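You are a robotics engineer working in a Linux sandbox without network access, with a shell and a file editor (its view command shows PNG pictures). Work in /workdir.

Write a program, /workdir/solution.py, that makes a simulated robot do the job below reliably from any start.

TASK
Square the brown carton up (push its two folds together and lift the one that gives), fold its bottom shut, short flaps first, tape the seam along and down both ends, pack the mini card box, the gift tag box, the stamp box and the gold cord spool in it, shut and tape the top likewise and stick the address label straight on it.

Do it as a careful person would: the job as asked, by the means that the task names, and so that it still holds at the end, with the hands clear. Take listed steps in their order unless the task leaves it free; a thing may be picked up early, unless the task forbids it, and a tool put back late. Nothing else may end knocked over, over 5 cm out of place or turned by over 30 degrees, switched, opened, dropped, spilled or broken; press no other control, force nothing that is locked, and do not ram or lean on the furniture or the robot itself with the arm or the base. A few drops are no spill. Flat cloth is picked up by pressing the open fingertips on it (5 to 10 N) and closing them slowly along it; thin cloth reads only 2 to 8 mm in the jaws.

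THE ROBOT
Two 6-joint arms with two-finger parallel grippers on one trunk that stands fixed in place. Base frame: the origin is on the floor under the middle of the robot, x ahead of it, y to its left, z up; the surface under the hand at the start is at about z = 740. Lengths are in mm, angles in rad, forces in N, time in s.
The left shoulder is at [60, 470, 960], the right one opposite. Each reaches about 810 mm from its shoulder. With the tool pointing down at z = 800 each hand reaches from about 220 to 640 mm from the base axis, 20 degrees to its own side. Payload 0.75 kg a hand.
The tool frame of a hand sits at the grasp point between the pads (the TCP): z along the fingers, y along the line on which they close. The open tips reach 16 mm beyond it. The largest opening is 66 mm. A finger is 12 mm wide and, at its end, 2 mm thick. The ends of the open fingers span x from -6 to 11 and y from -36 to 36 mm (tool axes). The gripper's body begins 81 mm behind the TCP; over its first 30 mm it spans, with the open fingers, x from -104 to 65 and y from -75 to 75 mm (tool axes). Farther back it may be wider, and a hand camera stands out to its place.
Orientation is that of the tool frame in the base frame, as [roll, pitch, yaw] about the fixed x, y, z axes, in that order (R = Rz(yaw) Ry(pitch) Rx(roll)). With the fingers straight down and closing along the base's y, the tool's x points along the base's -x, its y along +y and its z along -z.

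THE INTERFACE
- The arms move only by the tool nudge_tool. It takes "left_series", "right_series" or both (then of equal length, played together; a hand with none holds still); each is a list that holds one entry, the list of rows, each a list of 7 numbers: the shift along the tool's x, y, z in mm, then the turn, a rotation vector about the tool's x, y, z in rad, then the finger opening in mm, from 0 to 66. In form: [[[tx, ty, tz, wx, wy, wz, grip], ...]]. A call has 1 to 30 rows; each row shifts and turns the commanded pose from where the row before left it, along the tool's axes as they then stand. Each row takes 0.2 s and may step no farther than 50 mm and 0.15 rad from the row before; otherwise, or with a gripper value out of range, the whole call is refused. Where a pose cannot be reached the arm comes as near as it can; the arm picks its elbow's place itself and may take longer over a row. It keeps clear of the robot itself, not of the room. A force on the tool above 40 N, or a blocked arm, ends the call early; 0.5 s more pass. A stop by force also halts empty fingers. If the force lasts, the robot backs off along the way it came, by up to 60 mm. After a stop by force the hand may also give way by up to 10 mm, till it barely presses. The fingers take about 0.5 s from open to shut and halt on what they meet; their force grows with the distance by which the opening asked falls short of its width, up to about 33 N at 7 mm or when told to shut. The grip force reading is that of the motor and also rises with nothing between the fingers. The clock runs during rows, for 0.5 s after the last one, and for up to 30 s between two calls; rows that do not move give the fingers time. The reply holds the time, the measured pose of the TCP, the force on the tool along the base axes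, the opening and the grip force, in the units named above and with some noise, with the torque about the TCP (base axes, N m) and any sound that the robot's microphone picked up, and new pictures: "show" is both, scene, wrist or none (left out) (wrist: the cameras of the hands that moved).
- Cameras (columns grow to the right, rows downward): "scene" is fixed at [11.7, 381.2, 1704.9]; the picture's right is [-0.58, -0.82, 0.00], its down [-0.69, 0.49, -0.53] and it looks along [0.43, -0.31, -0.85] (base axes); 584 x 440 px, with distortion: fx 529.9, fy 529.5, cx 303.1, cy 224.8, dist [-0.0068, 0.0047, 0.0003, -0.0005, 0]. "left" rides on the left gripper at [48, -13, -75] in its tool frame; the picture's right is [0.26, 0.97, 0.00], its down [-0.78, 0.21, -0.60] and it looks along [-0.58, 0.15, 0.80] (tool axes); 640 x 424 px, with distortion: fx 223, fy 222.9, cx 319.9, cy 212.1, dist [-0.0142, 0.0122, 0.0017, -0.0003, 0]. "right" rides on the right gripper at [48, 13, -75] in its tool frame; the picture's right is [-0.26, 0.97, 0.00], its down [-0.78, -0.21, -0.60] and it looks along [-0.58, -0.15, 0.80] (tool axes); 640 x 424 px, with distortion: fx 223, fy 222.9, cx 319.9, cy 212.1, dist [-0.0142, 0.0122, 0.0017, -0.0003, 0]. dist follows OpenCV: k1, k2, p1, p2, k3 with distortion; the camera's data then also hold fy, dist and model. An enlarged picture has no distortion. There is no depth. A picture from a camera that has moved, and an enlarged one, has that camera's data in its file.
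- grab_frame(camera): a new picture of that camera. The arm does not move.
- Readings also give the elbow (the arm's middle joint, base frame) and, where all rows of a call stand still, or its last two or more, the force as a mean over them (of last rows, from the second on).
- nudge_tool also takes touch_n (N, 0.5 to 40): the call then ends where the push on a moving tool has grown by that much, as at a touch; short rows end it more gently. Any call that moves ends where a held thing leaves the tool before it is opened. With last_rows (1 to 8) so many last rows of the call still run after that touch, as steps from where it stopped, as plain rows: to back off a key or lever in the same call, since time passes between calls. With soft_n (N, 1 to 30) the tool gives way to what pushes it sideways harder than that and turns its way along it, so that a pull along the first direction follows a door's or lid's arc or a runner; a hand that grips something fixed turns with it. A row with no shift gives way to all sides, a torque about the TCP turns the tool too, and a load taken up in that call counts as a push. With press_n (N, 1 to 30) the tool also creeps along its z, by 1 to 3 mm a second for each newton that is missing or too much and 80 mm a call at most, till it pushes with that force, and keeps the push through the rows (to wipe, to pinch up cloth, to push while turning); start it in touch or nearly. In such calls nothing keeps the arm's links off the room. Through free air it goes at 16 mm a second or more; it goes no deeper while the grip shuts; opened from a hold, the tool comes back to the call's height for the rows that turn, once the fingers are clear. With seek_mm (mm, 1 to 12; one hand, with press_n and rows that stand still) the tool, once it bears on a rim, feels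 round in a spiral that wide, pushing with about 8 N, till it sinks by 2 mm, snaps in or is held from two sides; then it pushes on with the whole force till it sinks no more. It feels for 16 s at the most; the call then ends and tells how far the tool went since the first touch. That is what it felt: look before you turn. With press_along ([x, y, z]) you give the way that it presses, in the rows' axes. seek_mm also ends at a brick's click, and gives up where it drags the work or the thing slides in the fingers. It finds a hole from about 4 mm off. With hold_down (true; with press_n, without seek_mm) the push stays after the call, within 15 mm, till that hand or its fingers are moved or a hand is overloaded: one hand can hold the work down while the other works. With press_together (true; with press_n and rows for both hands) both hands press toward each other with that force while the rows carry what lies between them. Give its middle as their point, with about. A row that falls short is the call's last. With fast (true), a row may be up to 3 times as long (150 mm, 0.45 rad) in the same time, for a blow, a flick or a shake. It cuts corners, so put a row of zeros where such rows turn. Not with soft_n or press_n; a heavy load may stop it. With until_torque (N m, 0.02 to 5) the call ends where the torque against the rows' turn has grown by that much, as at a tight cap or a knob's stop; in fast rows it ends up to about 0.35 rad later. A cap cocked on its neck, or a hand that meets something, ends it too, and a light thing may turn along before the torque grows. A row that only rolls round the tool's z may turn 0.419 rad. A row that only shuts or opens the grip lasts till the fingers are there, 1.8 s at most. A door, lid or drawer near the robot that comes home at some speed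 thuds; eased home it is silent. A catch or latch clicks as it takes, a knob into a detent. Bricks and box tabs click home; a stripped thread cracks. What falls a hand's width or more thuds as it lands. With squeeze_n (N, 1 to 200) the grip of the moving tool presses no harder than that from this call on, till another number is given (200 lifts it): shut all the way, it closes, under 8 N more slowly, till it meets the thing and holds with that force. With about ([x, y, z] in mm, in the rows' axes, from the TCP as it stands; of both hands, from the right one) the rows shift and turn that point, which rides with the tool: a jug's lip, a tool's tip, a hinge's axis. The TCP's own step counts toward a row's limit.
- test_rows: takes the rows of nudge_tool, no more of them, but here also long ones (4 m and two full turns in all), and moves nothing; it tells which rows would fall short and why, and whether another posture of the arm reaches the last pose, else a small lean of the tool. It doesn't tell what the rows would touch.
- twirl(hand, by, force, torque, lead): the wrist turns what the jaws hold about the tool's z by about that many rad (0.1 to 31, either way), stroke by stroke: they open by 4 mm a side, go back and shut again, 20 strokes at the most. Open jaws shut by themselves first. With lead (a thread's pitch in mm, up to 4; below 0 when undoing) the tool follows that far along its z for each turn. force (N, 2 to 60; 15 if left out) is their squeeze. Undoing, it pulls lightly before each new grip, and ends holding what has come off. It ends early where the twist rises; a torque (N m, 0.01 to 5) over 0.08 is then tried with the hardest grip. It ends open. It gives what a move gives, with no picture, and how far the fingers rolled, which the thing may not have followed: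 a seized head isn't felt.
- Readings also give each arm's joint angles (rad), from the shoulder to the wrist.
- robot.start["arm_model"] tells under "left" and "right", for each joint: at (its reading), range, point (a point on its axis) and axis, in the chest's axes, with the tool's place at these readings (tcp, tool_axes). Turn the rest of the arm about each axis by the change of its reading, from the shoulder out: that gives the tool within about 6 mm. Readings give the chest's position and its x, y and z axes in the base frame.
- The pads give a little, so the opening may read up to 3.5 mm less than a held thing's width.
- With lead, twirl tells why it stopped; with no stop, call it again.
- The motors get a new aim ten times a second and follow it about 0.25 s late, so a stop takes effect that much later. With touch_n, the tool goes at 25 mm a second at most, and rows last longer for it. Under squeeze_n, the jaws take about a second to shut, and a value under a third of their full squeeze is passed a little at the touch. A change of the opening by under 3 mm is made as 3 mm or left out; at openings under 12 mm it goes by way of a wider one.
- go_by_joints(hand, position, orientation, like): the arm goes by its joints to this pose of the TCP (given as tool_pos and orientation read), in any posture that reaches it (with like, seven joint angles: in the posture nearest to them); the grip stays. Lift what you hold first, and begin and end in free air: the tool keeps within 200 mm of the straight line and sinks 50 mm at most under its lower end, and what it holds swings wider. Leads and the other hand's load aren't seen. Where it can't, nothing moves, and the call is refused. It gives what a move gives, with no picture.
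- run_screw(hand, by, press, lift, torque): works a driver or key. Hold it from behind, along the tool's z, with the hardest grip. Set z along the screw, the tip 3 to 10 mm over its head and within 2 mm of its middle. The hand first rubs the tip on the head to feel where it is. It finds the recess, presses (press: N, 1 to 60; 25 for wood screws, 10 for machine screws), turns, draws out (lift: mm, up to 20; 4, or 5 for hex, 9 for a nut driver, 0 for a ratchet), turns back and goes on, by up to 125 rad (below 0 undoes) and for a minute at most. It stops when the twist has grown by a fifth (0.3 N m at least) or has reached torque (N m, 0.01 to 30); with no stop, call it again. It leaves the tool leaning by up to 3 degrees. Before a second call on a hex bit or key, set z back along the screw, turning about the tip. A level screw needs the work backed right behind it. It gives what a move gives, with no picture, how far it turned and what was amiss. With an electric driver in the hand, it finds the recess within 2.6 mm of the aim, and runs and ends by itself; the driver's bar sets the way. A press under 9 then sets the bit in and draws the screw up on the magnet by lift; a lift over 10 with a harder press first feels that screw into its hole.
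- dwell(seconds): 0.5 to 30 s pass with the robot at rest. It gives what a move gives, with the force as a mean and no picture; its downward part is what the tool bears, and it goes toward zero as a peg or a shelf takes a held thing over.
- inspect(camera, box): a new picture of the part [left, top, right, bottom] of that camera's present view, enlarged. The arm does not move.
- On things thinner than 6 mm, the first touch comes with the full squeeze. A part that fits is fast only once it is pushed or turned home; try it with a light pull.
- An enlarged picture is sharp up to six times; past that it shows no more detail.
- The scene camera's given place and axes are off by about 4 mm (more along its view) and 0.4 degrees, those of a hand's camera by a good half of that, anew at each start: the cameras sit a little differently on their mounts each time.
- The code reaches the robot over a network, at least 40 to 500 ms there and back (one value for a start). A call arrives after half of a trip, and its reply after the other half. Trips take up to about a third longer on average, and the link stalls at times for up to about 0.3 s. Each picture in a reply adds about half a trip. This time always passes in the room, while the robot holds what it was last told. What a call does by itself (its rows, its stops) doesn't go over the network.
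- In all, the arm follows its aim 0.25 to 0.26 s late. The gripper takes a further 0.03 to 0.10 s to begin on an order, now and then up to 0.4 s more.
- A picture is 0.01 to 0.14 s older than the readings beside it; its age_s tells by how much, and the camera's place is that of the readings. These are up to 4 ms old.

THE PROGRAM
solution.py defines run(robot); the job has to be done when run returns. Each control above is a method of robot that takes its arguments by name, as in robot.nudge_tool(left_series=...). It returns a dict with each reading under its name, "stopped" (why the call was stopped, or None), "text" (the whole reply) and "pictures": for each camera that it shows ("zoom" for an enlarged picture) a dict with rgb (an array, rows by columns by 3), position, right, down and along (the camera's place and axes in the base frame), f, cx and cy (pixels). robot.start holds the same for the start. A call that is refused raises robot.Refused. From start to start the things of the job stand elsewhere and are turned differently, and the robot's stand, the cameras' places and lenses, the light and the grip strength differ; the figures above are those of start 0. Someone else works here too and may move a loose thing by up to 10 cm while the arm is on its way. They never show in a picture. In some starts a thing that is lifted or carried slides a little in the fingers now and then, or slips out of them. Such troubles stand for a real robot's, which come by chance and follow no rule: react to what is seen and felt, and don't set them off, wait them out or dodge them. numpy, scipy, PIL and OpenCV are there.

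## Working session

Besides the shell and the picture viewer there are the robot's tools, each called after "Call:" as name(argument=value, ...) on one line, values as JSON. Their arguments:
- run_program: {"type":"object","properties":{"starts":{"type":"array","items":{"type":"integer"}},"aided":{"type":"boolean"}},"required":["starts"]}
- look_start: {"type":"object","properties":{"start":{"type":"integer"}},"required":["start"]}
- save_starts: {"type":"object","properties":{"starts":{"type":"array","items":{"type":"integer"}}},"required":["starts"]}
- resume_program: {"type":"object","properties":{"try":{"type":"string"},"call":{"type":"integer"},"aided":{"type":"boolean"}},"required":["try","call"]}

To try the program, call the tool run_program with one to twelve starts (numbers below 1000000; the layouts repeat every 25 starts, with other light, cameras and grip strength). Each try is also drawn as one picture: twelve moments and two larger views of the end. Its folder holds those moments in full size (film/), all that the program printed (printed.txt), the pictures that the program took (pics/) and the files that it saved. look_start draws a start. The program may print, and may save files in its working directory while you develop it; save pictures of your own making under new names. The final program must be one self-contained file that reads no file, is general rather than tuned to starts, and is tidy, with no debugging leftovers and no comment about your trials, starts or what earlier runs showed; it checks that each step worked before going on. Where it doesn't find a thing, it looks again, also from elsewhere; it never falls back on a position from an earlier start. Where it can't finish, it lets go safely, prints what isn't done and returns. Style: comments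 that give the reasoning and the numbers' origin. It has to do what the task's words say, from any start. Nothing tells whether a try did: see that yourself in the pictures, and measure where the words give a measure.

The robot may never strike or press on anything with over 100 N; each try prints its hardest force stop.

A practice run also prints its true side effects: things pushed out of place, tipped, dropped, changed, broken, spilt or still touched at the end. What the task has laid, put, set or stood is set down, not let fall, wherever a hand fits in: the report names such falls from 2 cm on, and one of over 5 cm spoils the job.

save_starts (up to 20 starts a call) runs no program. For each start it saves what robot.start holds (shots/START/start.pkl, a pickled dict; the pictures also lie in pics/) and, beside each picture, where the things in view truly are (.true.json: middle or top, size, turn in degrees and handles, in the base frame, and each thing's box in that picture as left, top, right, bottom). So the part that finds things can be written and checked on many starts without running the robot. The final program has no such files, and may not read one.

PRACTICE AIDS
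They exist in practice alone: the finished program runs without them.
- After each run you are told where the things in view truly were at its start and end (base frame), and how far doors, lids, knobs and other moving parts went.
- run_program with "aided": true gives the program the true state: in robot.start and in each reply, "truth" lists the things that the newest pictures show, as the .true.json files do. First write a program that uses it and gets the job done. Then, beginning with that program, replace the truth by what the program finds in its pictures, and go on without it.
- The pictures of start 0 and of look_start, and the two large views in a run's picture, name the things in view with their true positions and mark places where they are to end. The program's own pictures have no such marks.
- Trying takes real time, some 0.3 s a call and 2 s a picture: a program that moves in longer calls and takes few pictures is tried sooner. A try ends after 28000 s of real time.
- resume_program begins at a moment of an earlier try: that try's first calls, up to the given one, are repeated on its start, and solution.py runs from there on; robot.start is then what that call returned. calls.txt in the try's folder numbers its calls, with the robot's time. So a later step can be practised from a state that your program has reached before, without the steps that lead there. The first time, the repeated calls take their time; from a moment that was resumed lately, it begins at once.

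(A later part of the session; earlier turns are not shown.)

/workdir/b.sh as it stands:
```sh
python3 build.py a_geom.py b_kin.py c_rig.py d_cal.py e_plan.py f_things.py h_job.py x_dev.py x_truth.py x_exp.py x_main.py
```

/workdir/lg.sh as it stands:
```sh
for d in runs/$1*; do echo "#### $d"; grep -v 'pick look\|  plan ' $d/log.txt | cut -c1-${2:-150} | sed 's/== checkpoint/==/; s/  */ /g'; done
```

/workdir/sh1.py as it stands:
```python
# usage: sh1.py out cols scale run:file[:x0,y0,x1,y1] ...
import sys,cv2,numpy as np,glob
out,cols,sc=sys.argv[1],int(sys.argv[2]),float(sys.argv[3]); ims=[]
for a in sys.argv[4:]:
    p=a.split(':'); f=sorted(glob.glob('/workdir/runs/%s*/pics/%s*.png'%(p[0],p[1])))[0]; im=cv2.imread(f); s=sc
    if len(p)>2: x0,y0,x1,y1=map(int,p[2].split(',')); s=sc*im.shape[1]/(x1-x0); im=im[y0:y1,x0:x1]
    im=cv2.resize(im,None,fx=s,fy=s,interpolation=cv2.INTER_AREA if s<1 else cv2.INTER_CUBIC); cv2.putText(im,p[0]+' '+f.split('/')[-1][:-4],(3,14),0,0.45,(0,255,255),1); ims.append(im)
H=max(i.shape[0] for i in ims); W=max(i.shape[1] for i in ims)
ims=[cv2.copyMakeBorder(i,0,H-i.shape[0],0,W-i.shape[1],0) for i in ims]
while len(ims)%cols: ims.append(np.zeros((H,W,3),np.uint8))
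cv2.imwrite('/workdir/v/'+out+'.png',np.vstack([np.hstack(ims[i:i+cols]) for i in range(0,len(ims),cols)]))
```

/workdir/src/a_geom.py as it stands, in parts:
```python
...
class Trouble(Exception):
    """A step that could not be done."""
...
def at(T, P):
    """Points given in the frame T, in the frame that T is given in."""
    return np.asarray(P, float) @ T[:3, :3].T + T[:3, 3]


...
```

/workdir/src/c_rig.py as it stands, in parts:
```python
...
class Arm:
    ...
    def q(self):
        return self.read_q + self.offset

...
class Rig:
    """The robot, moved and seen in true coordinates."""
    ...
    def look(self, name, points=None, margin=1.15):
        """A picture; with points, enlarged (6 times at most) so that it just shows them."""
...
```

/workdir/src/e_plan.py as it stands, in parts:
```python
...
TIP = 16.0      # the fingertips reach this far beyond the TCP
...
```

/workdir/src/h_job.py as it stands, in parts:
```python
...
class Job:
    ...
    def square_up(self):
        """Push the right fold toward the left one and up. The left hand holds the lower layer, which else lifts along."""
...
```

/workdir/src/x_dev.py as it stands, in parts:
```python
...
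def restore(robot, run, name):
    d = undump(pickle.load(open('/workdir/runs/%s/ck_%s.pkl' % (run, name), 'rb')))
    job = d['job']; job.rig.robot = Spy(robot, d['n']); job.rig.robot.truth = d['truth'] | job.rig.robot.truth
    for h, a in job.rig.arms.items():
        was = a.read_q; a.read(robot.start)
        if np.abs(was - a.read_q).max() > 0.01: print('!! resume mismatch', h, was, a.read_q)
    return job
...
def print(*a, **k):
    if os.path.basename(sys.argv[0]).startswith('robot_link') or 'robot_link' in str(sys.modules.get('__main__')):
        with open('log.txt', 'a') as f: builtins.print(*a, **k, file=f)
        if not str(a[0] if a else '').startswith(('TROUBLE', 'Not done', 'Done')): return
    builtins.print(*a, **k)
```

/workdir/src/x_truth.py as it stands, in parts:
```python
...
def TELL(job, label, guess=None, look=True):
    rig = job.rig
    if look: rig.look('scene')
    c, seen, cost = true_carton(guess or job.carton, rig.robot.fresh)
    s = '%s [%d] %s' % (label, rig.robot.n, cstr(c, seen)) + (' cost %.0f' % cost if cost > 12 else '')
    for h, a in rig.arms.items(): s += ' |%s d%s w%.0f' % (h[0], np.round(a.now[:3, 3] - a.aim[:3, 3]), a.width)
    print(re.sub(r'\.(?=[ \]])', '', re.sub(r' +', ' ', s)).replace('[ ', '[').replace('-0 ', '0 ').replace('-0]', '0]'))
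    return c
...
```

Call:
run_program(starts=[0,4], aided=true)

```text
start 0: the program ran to its end; ended at 690 s after 413 calls; force stops 0; side effects: none; picture: runs/063_start0/film.png
truly, at the start (base frame, mm): brown carton middle [409.0, 135.0, 742.0], turned -105.0 degrees; mini card box middle [572.0, 436.0, 761.0], turned -72.0 degrees; brown carton inside top [365.0, 146.0, 823.0], turned -105.0 degrees; gift tag box middle [487.0, 406.0, 758.0], turned -77.0 degrees; stamp box middle [389.0, 427.0, 759.0], turned -70.0 degrees; gold cord spool middle [416.0, 336.0, 761.0], turned 106.0 degrees; address label middle [396.0, -424.0, 815.0], turned -85.0 degrees; brown carton back bottom flap middle [280.0, 3.0, 751.0], turned to 0.0 degrees (shut 90.0, open 0.0); brown carton back wall middle [368.0, -20.0, 751.0], turned to 178.0 degrees (shut 90.0, open 0.0); brown carton front bottom flap middle [320.0, 158.0, 742.0], turned to 0.0 degrees (shut 90.0, open 0.0); brown carton back top flap middle [457.0, -43.0, 751.0], turned to 0.0 degrees (shut 90.0, open 0.0); brown carton left bottom flap middle [331.0, 186.0, 748.0], turned to 0.0 degrees (shut 90.0, open 0.0); goods tray middle [486.0, 411.0, 745.0], turned -74.0 degrees; brown carton left wall middle [416.0, 164.0, 748.0], turned to 2.0 degrees (shut 90.0, open 0.0); brown carton front top flap middle [497.0, 112.0, 742.0], turned to 0.0 degrees (shut 90.0, open 0.0); brown carton left top flap middle [501.0, 142.0, 748.0], turned to 0.0 degrees (shut 90.0, open 0.0)
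truly, at the end (base frame, mm): brown carton middle [496.0, 52.0, 792.0], turned -91.0 degrees; mini card box middle [465.0, 81.0, 764.0], turned -92.0 degrees; brown carton inside top [415.0, 53.0, 748.0], turned -91.0 degrees; gift tag box middle [382.0, 83.0, 761.0], turned -91.0 degrees; stamp box middle [456.0, 83.0, 796.0], turned -90.0 degrees; gold cord spool middle [382.0, 85.0, 792.0], turned 89.0 degrees; address label middle [396.0, -424.0, 815.0], turned -85.0 degrees; brown carton left top flap middle [416.0, 161.0, 880.0], turned to 0.0 degrees (shut 90.0, open 0.0); brown carton back top flap middle [316.0, 48.0, 880.0], turned to -25.0 degrees (shut 90.0, open 0.0); brown carton right top flap middle [412.0, -22.0, 836.0], turned to 94.5 degrees (shut 90.0, open 0.0); brown carton left wall middle [416.0, 161.0, 792.0], turned to 87.6 degrees (shut 90.0, open 0.0); brown carton right wall middle [413.0, -62.0, 792.0], turned to 87.6 degrees (shut 90.0, open 0.0); brown carton front top flap middle [513.0, 51.0, 880.0], turned to -23.7 degrees (shut 90.0, open 0.0); brown carton back wall middle [333.0, 48.0, 792.0], turned to 92.4 degrees (shut 90.0, open 0.0); brown carton right bottom flap middle [412.0, -22.0, 746.0], turned to 89.9 degrees (shut 90.0, open 0.0); brown carton left bottom flap middle [417.0, 121.0, 746.0], turned to 89.8 degrees (shut 90.0, open 0.0)
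truly, parts that move: brown carton back bottom flap turns from 90 (shut) to 0 (open) degrees: 0 at the start, -1.7 to 90.3 on the way, 90.1 at the end; brown carton back wall turns from 90 (shut) to 0 (open) degrees: 178 at the start, 45 to 178 on the way, 92.4 at the end; brown carton front bottom flap turns from 90 (shut) to 0 (open) degrees: 0 at the start, -2.2 to 90.3 on the way, 90.1 at the end; brown carton back top flap turns from 90 (shut) to 0 (open) degrees: 0 at the start, -47.2 to 3.4 on the way, -25 at the end; brown carton left bottom flap turns from 90 (shut) to 0 (open) degrees: 0 at the start, -2.3 to 148.7 on the way, 89.8 at the end; brown carton left wall turns from 90 (shut) to 0 (open) degrees: 2 at the start, 2 to 135 on the way, 87.6 at the end; brown carton front top flap turns from 90 (shut) to 0 (open) degrees: 0 at the start, -45 to 4.5 on the way, -23.7 at the end; brown carton left top flap turns from 90 (shut) to 0 (open) degrees: 0 at the start, 0 to 0 on the way, 0 at the end
TROUBLE the right hand has no room to hold the carton

start 4: the program ran to its end; ended at 1088 s after 577 calls; force stops 0; side effects: swap tray was pushed out of place; picture: runs/063_start4/film.png
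truly, at the start (base frame, mm): brown carton middle [364.0, 157.0, 742.0], turned -82.0 degrees; mini card box middle [487.0, 445.0, 761.0], turned -79.0 degrees; brown carton inside top [320.0, 151.0, 823.0], turned -82.0 degrees; gift tag box middle [399.0, 426.0, 758.0], turned -84.0 degrees; stamp box middle [304.0, 460.0, 759.0], turned -77.0 degrees; gold cord spool middle [319.0, 366.0, 761.0], turned 99.0 degrees; address label middle [357.0, -382.0, 815.0], turned -90.0 degrees; goods tray middle [398.0, 431.0, 745.0], turned -81.0 degrees; brown carton back bottom flap middle [295.0, -14.0, 751.0], turned to 0.0 degrees (shut 90.0, open 0.0); brown carton back wall middle [386.0, -2.0, 751.0], turned to 178.0 degrees (shut 90.0, open 0.0); brown carton front bottom flap middle [274.0, 144.0, 742.0], turned to 0.0 degrees (shut 90.0, open 0.0); brown carton left wall middle [360.0, 187.0, 748.0], turned to 2.0 degrees (shut 90.0, open 0.0); brown carton left bottom flap middle [273.0, 175.0, 748.0], turned to 0.0 degrees (shut 90.0, open 0.0); brown carton left top flap middle [447.0, 199.0, 748.0], turned to 0.0 degrees (shut 90.0, open 0.0); brown carton back top flap middle [476.0, 11.0, 751.0], turned to 0.0 degrees (shut 90.0, open 0.0); brown carton front top flap middle [454.0, 169.0, 742.0], turned to 0.0 degrees (shut 90.0, open 0.0)
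truly, at the end (base frame, mm): brown carton middle [464.0, 98.0, 792.0], turned -36.0 degrees; stamp box middle [218.0, 537.0, 759.0], turned -42.0 degrees; address label middle [395.0, -7.0, 845.0], turned -126.0 degrees; brown carton left top flap middle [360.0, 74.0, 839.0], turned to 90.0 degrees (shut 90.0, open 0.0); brown carton back top flap middle [394.0, -3.0, 843.0], turned to 90.3 degrees (shut 90.0, open 0.0); brown carton front top flap middle [440.0, 65.0, 843.0], turned to 90.2 degrees (shut 90.0, open 0.0); brown carton left wall middle [327.0, 97.0, 792.0], turned to 88.5 degrees (shut 90.0, open 0.0); brown carton back wall middle [370.0, -36.0, 792.0], turned to 91.5 degrees (shut 90.0, open 0.0); brown carton right top flap middle [474.0, -12.0, 835.0], turned to 95.6 degrees (shut 90.0, open 0.0); red tape gun middle [426.0, -176.0, 769.0], turned -3.0 degrees; brown carton right wall middle [507.0, -35.0, 792.0], turned to 88.5 degrees (shut 90.0, open 0.0); label feeder middle [383.0, -382.0, 777.0], turned -90.0 degrees
truly, parts that move: brown carton back bottom flap turns from 90 (shut) to 0 (open) degrees: 0 at the start, -3 to 90.4 on the way, 90 at the end; brown carton back wall turns from 90 (shut) to 0 (open) degrees: 178 at the start, 45 to 178 on the way, 91.5 at the end; brown carton front bottom flap turns from 90 (shut) to 0 (open) degrees: 0 at the start, -6.5 to 90.4 on the way, 90 at the end; brown carton left wall turns from 90 (shut) to 0 (open) degrees: 2 at the start, 2 to 135 on the way, 88.5 at the end; brown carton left bottom flap turns from 90 (shut) to 0 (open) degrees: 0 at the start, 0 to 144.2 on the way, 89.7 at the end; brown carton left top flap turns from 90 (shut) to 0 (open) degrees: 0 at the start, -1.1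 to 111.4 on the way, 90 at the end; brown carton back top flap turns from 90 (shut) to 0 (open) degrees: 0 at the start, -47.7 to 90.8 on the way, 90.3 at the end; brown carton front top flap turns from 90 (shut) to 0 (open) degrees: 0 at the start, -43.6 to 90.5 on the way, 90.2 at the end
```

```bash
cd /workdir && sh lg.sh 063 150 | grep -v 'heard: rip\|^ #\|^==' 
```

```text
#### runs/063_start0
 missing ['shirt basket']
carton [37] K[389 58 746] hd -105 up[ 0 57 -0] skew 2 F0[0,0,0,0] F1[0,0,?,?] off 2
 room [409. 135.] -104.53 6.00 -> [485. 143.] -82.00 1.50 2.68
 slide 0.49 (left,z[ 0. 0. -1.] y[0. 1. 0.]) (right,z[ 0.03 0.17 -0.98] y[-0.98 0.21 0. ])
carton [48] K[494 65 746] hd -84 up[ 0 57 0] skew 2 F0[0,0,0,0] F1[?,?,0,?] off 9
 square 1.28 z[ 0.7 0.08 -0.71] y[-0.7 -0.08 -0.71] (-105,7,-10,1)
 floor -0.92 -0.54
 down [ 28.33 -119.28 2.2 ]
20 [60] K[504 67 768] hd -85 up[0 57 0] skew 18 F0[1,0,-1,0] F1[0,?,?,?] |l d[4 -6 14] w0 |r d[6 -9 -5] w66
138 [63] K[493 200 800] hd -85 up[0 57 0] skew 135 F0[3,0,-1,-1] F1[0,?,?,0] |l d[4 -6 14] w0 |r d[6 -2 8] w66
carton [70] K[498 141 824] hd -85 up[-0 57 0] skew 88 F0[2,0,-1,?] F1[0,0,0,?] off 17
carton [83] K[445 143 871] hd -90 up[ 0 0 57] skew 87 F0[1,-1,-1,0] F1[0,?,0,?] off 11
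 swing [400 0]
carton [95] K[401 1 871] hd -89 up[-0 -0 57] skew 87 F0[1,-1,-1,-1] F1[0,?,0,?] off 3
 pick fold a short flap left 2.54 (25,45,50,52)
first [103] K[404 -2 871] hd -88 up[0 0 57] skew 88 F0[1,-1,104,-1] F1[?,0,0,?] |l d[0 -4 9] w0 |r d[-1 5 1] w2
creased [107] K[407 4 871] hd -90 up[0 0 57] skew 85 F0[1,0,149,-1] F1[?,0,0,?] |l d[-9 -27 18] w0 |r d[-16 25 4] w3
carton [115] K[409 1 871] hd -89 up[ 0 -0 57] skew 88 F0[1,0,97,-1] F1[0,?,0,?] off 17
 pick fold a short flap right 2.21 (25,135,42,58)
first [123] K[411 -1 872] hd -89 up[0 0 57] skew 88 F0[102,-1,89,-1] F1[0,0,?,1] |l d[-5 -4 -4] w2 |r d[1 4 9] w0
creased [127] K[416 -4 871] hd -87 up[0 0 57] skew 92 F0[151,-1,89,-1] F1[0,0,?,1] |l d[-16 -19 -2] w2 |r d[-7 20 12] w0
carton [135] K[416 -5 871] hd -88 up[ 0 0 57] skew 91 F0[90,-1,89,-1] F1[0,?,0,1] off 20
 swing [420 -10]
carton [148] K[421 -14 871] hd -35 up[-0 0 57] skew 88 F0[90,-1,89,-1] F1[?,1,0,1] off 10
held [157] K[426 -9 871] hd -34 up[0 0 57] skew 88 F0[90,0,90,90] F1[0,?,?,0] |l d[-1 -2 -2] w2 |r d[12 10 45] w0
held [166] K[426 -9 871] hd -34 up[0 0 57] skew 88 F0[90,90,90,90] F1[?,3,0,0] |l d[6 -1 20] w0 |r d[12 10 45] w0
carton [171] K[424 -11 871] hd -34 up[-0 0 57] skew 88 F0[90,52,90,53] F1[?,1,0,2] off 5
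held shut [187] K[422 -14 871] hd -34 up[-0 0 57] skew 88 F0[90,90,90,90] F1[?,-2,0,4] off 4
 pick take up the tape gun right 3.12 (-10,4,45,-15)
 pick take up the tape gun right 3.04 (-10,4,45,-15)
 gun t349 [-3. -1. -6.] swivel 9.4 pry 0.9 roller [147. 9. 87.] axis [ -0. -57. -1.] elev 101 F [13.7 6.5 -5.3]
 gun t353 [-3. -0. -6.] swivel 8.7 pry 0.9 roller [146. 1. 79.] axis [ -0. -57. -0.] elev 102 F [11.7 5.9 -7.4]
 pick hold the carton left 0.27 z[-0.27 -0.69 -0.67] y[-0.13 0.72 -0.68]
 [call 226] heard: snap
 heard heard: snap
carton [239] K[425 -18 871] hd -32 up[-0 -0 57] skew 88 F0[90,90,90,90] F1[?,1,0,1] off 14
 pick take hold of the carton left 1.33 (35,42,0,-1)
 pick take hold of the carton right 0.62 (35,42,0,1)
carton [251] K[504 -7 823] hd -89 up[ 0 57 0] skew 92 F0[0,1,0,1] F1[90,90,90,90] off 4
carton [265] K[445 -8 792] hd -90 up[ 0 0 57] skew 92 F0[0,0,0,1] F1[90,?,90,?] off 12
 swing [395 50]
carton [278] K[398 50 792] hd -90 up[-0 -0 57] skew 92 F0[0,0,0,0] F1[90,?,90,90] off 4
held [288] K[400 47 793] hd -90 up[0 0 57] skew 92 F0[0,-45,0,-47] F1[?,90,90,90] |l d[-13 -17 9] w0 |r d[17 -7 1] w2
carton [295] K[411 52 792] hd -92 up[ 0 -0 57] skew 92 F0[0,-24,0,-25] F1[90,?,90,?] off 23
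 pack mini card box 1.04 (180,-14,0,14)
 left ([453.0, 81.0, 764.0], 'in carton', array([-31., 41., -28.]), -92.0, 3, [744.0, 785.0]) d [ 1. -1. -0.] w 66.1
 pack gift tag box 1.85 (180,0,8,14)
 left ([380.0, 86.0, 761.0], 'in carton', array([-33., -32., -31.]), -93.0, 0, [747.0, 775.0]) d [-0. -0. 2.] w 66.1
 pack stamp box 0.80 (180,0,8,14)
 left ([453.0, 83.0, 796.0], 'in carton', array([-33., 41., 4.]), -92.0, 3, [779.0, 814.0]) d [ 1. -0. -2.] w 62.3
 pack gold cord spool 1.46 (0,0,8,10)
 left ([380.0, 88.0, 792.0], 'in carton', array([-35., -32., -0.]), 88.0, 0, [775.0, 809.0]) d [-2. -0. 1.] w 60.1
 pick fold a short flap right 1.44 (25,180,50,58)
first [401] K[412 52 792] hd -93 up[0 0 57] skew 92 F0[106,-25,0,?] F1[90,90,90,90] |l d[-3 -4 -1] w2 |r d[1 4 10] w0
creased [405] K[415 50 792] hd -91 up[0 0 57] skew 92 F0[156,-25,0,?] F1[90,90,?,90] |l d[-14 -23 2] w3 |r d[-6 18 14] w0
carton [413] K[415 50 792] hd -91 up[-0 -0 57] skew 92 F0[94,-24,0,-25] F1[90,?,90,?] off 12
TROUBLE the right hand has no room to hold the carton
#### runs/063_start4
 missing []
carton [37] K[375 78 746] hd -82 up[ 0 57 0] skew 2 F0[0,0,0,0] F1[?,?,0,?] off 1
 room [364. 157.] -82.21 18.10 -> [470. 181.] -98.00 2.58 5.90
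 slide 0.53 (left,z[ 0. 0. -1.] y[0. 1. 0.]) (right,z[ 0.03 0.17 -0.98] y[-0.98 0.21 0. ])
carton [48] K[461 102 747] hd -97 up[ 0 57 -0] skew 2 F0[0,0,0,0] F1[?,?,?,?] off 6
 square 3.38 z[ 0.64 -0.25 -0.72] y[-0.67 0.26 -0.69] (-105,0,0,1)
 floor 1.03 1.23
 down [ 27.3 -114.86 3.22]
20 [60] K[472 101 770] hd -97 up[0 57 0] skew 19 F0[2,-1,0,0] F1[0,?,?,?] |l d[7 -6 13] w0 |r d[3 -5 -5] w66
138 [63] K[491 232 801] hd -97 up[0 57 1] skew 135 F0[6,-1,0,-3] F1[0,?,?,1] |l d[7 -6 13] w0 |r d[4 -1 12] w66
carton [70] K[471 339 823] hd -42 up[-0 57 -0] skew 80 F0[1,0,1,?] F1[0,0,1,?] off 319
carton [83] K[429 350 876] hd -90 up[ 0 -4 57] skew 71 F0[1,1,1,1] F1[1,?,-1,?] off 28
 swing [400 0]
carton [96] K[408 9 871] hd -89 up[ 0 -0 57] skew 72 F0[1,-1,1,1] F1[1,?,-1,?] off 21
 pick fold a short flap left 2.82 (25,45,50,46)
first [104] K[391 -12 871] hd -87 up[0 0 57] skew 88 F0[1,-3,102,-2] F1[?,-2,-1,?] |l d[9 -2 14] w0 |r d[-5 5 -3] w3
creased [108] K[396 -7 871] hd -90 up[0 0 57] skew 86 F0[1,-1,144,-2] F1[?,1,-1,?] |l d[-15 -36 25] w0 |r d[-15 23 0] w3
carton [116] K[397 -9 871] hd -89 up[-0 -0 57] skew 88 F0[1,-1,91,-1] F1[1,?,-1,?] off 44
 pick fold a short flap right 2.19 (25,135,42,58)
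first [124] K[397 -9 871] hd -89 up[0 0 57] skew 88 F0[105,-1,86,-1] F1[1,0,?,?] |l d[-1 -4 3] w3 |r d[0 3 7] w0
creased [128] K[400 -17 872] hd -87 up[0 0 57] skew 92 F0[152,-1,86,?] F1[2,0,?,?] |l d[-15 -21 6] w3 |r d[-5 17 11] w0
carton [136] K[400 -13 871] hd -88 up[ 0 -0 57] skew 90 F0[91,-1,86,-1] F1[2,?,-1,?] off 12
 swing [400 60]
carton [149] K[400 56 871] hd -35 up[-0 -0 57] skew 88 F0[91,-1,86,-1] F1[?,?,-1,0] off 8
held [158] K[404 59 871] hd -36 up[0 0 57] skew 89 F0[91,0,90,90] F1[?,?,-1,-2] |l d[4 2 1] w2 |r d[8 16 57] w0
held [167] K[404 59 871] hd -36 up[0 0 57] skew 89 F0[91,90,91,90] F1[?,5,?,-1] |l d[9 4 17] w0 |r d[9 16 57] w0
carton [172] K[401 54 871] hd -36 up[-0 0 57] skew 89 F0[91,52,88,53] F1[?,?,-1,2] off 4
 MOVED red tape gun [411.0, -179.0, 769.0] [409.0, -190.0, 769.0]
held shut [186] K[400 52 871] hd -35 up[-0 -0 57] skew 89 F0[91,90,90,90] F1[?,?,-1,3] off 3
 pick take up the tape gun right 2.80 (-10,2,45,-15)
 pick take up the tape gun right 2.73 (-10,2,45,-15)
 gun t388 [12. -9. 1.] swivel 8.5 pry 1.3 roller [139. 6. 72.] axis [ -0. -57. -1.] elev 100 F [-8.7 -5.8 -4.5]
 gun t394 [13. -8. 1.] swivel 7.9 pry 1.7 roller [147. 3. 78.] axis [ -0. -57. -1.] elev 101 F [11.6 8. -5. ]
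 pick hold the carton left 0.14 z[-0.41 -0.58 -0.71] y[-0.35 0.81 -0.46]
 [call 228] heard: snap
carton [241] K[401 49 871] hd -34 up[-0 -0 57] skew 89 F0[91,90,90,90] F1[?,?,-1,2] off 7
 pick take hold of the carton left 1.42 (35,42,0,-1)
 pick take hold of the carton right 0.68 (45,42,0,1)
carton [253] K[498 20 823] hd -90 up[ 0 57 -0] skew 91 F0[1,1,-1,?] F1[90,90,90,90] off 8
carton [267] K[436 24 792] hd -89 up[ 0 -0 57] skew 91 F0[1,2,-1,1] F1[90,?,90,?] off 6
 swing [395 50]
carton [280] K[393 54 792] hd -90 up[ 0 -0 57] skew 91 F0[1,1,-1,0] F1[90,?,90,?] off 5
held [290] K[393 49 792] hd -91 up[0 0 57] skew 91 F0[1,-44,-1,-48] F1[?,90,90,90] |l d[-13 -17 9] w0 |r d[20 -6 3] w2
carton [297] K[402 51 792] hd -92 up[-0 0 57] skew 91 F0[1,-23,-1,-25] F1[90,?,90,?] off 16
 MOVED mini card box [487.0, 445.0, 761.0] [352.0, 646.0, 761.0]
 MOVED gift tag box [399.0, 426.0, 758.0] [311.0, 561.0, 758.0]
 MOVED stamp box [304.0, 460.0, 759.0] [219.0, 537.0, 759.0]
 MOVED gold cord spool [319.0, 366.0, 761.0] [274.0, 476.0, 761.0]
 pack mini card box 1.24 (180,-14,0,14)
 left ([439.0, 79.0, 764.0], 'in carton', array([-29., 37., -28.]), -91.0, 3, [744.0, 785.0]) d [-1. -0. -1.] w 65.9
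 pack gift tag box 2.01 (180,0,8,14)
 left ([362.0, 83.0, 761.0], 'in carton', array([-31., -41., -31.]), -92.0, 0, [747.0, 775.0]) d [-2. -1. 1.] w 65.9
 pack stamp box 6.09 (180,0,8,14)
 [call 349] left hand out of reach, approached as far as the arm can: row 1 (row 1: the arm would meet the robot's body; short by 6.0 mm and 0.0 rad
stopped: out of reach
 [call 351] left hand out of reach, approached as far as the arm can: row 1 (row 1: the arm would meet the robot's body; short by 5.0 mm and 0.0 rad
stopped: out of reach
 left ([218.0, 537.0, 759.0], 'in carton', array([-480., -199., -33.]), -42.0, 0, [744.0, 774.0]) d [ 0. -1. -1.] w 61.7
 pack gold cord spool 2.05 (0,0,8,14)
 left ([366.0, 77.0, 792.0], 'in carton', array([-25., -36., -0.]), 88.0, 4, [774.0, 811.0]) d [-1. 0. 3.] w 59.8
 pick fold a short flap right 1.60 (25,180,50,58)
first [397] K[400 50 792] hd -92 up[0 0 57] skew 91 F0[108,-23,-1,?] F1[90,90,?,90] |l d[-2 -2 -2] w3 |r d[1 3 9] w0
creased [401] K[402 49 792] hd -90 up[0 0 57] skew 91 F0[160,-24,-1,?] F1[90,90,?,90] |l d[-14 -21 0] w3 |r d[-6 17 13] w0
carton [409] K[403 48 792] hd -91 up[ 0 0 57] skew 91 F0[96,-23,-1,-25] F1[90,?,?,?] off 13
 pick fold a short flap left 1.24 (25,0,50,58)
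first [417] K[402 48 792] hd -92 up[0 0 57] skew 92 F0[96,-22,110,?] F1[?,90,90,90] |l d[3 -1 7] w0 |r d[1 1 1] w3
carton [425] K[402 48 792] hd -92 up[-0 -0 57] skew 92 F0[96,-22,60,-25] F1[?,?,90,?] off 3
 swing [420 30]
carton [438] K[419 29 792] hd -36 up[-0 -0 57] skew 92 F0[96,-22,60,-24] F1[?,?,90,?] off 5
held [445] K[418 29 792] hd -36 up[0 0 57] skew 91 F0[102,-22,111,91] F1[?,90,90,90] |l d[20 -16 42] w0 |r d[10 14 49] w0
held [453] K[418 29 792] hd -36 up[0 0 57] skew 91 F0[102,90,95,91] F1[?,90,?,90] |l d[4 -3 20] w0 |r d[11 15 50] w0
carton [458] K[418 29 792] hd -36 up[-0 -0 57] skew 91 F0[96,52,88,54] F1[?,?,90,?] off 3
 MOVED red tape gun [409.0, -190.0, 769.0] [417.0, -181.0, 769.0]
held shut [474] K[418 29 792] hd -36 up[ 0 0 57] skew 91 F0[96,90,90,90] F1[90,?,?,?] off 8
 pick take up the tape gun right 2.77 (-10,2,45,-15)
 pick take up the tape gun right 2.69 (-10,2,45,-15)
 gun t912 [ 7. -8. -0.] swivel 8.7 pry 1.2 roller [142. 5. 77.] axis [ -0. -57. -1.] elev 101 F [2.7 1.8 0.2]
 gun t916 [ 8. -7. 0.] swivel 9.3 pry 1.8 roller [147. -1. 77.] axis [ 0. -57. 1.] elev 101 F [-1.4 -2.1 -8. ]
 pick hold the carton left 0.24 z[-0.28 -0.68 -0.67] y[-0.56 0.69 -0.46]
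 [call 520] heard: snap
 heard heard: snap
carton [533] K[419 29 792] hd -36 up[-0 -0 57] skew 91 F0[96,90,90,90] F1[?,?,?,?] off 0
 label 4.84 (46,30,60,1)
 down 553 (array([ 9., -44., 11.]), -126.0, 7, [844.0, 870.0]) ([465.0, 96.0, 792.0], -36.0) l d[-1. 1. 1.] r d[ 2. -1. 3.]
 pick press the label left 0.68 z[ 0.11 -0.32 -0.94] y[ 0.49 0.84 -0.23]
 pulled 559 (array([ 5., -44., -0.]), -126.0, 1, [844.0, 849.0]) ([465.0, 96.0, 792.0], -36.0) l d[ 5. -6. 18.] r d[ 1. -0. 1.]
carton [565] K[417 31 792] hd -36 up[-0 0 57] skew 91 F0[96,90,90,90] F1[?,?,?,?] off 4
 done 573 (array([ 5., -44., -1.]), -126.0, 0, [844.0, 845.0]) ([464.0, 98.0, 792.0], -36.0) l d[-0. 1. 1.] r d[ 2. -3. -6.]
carton [577] K[417 31 792] hd -36 up[-0 -0 57] skew 91 F0[96,90,90,90] F1[?,?,?,?] off 0
```

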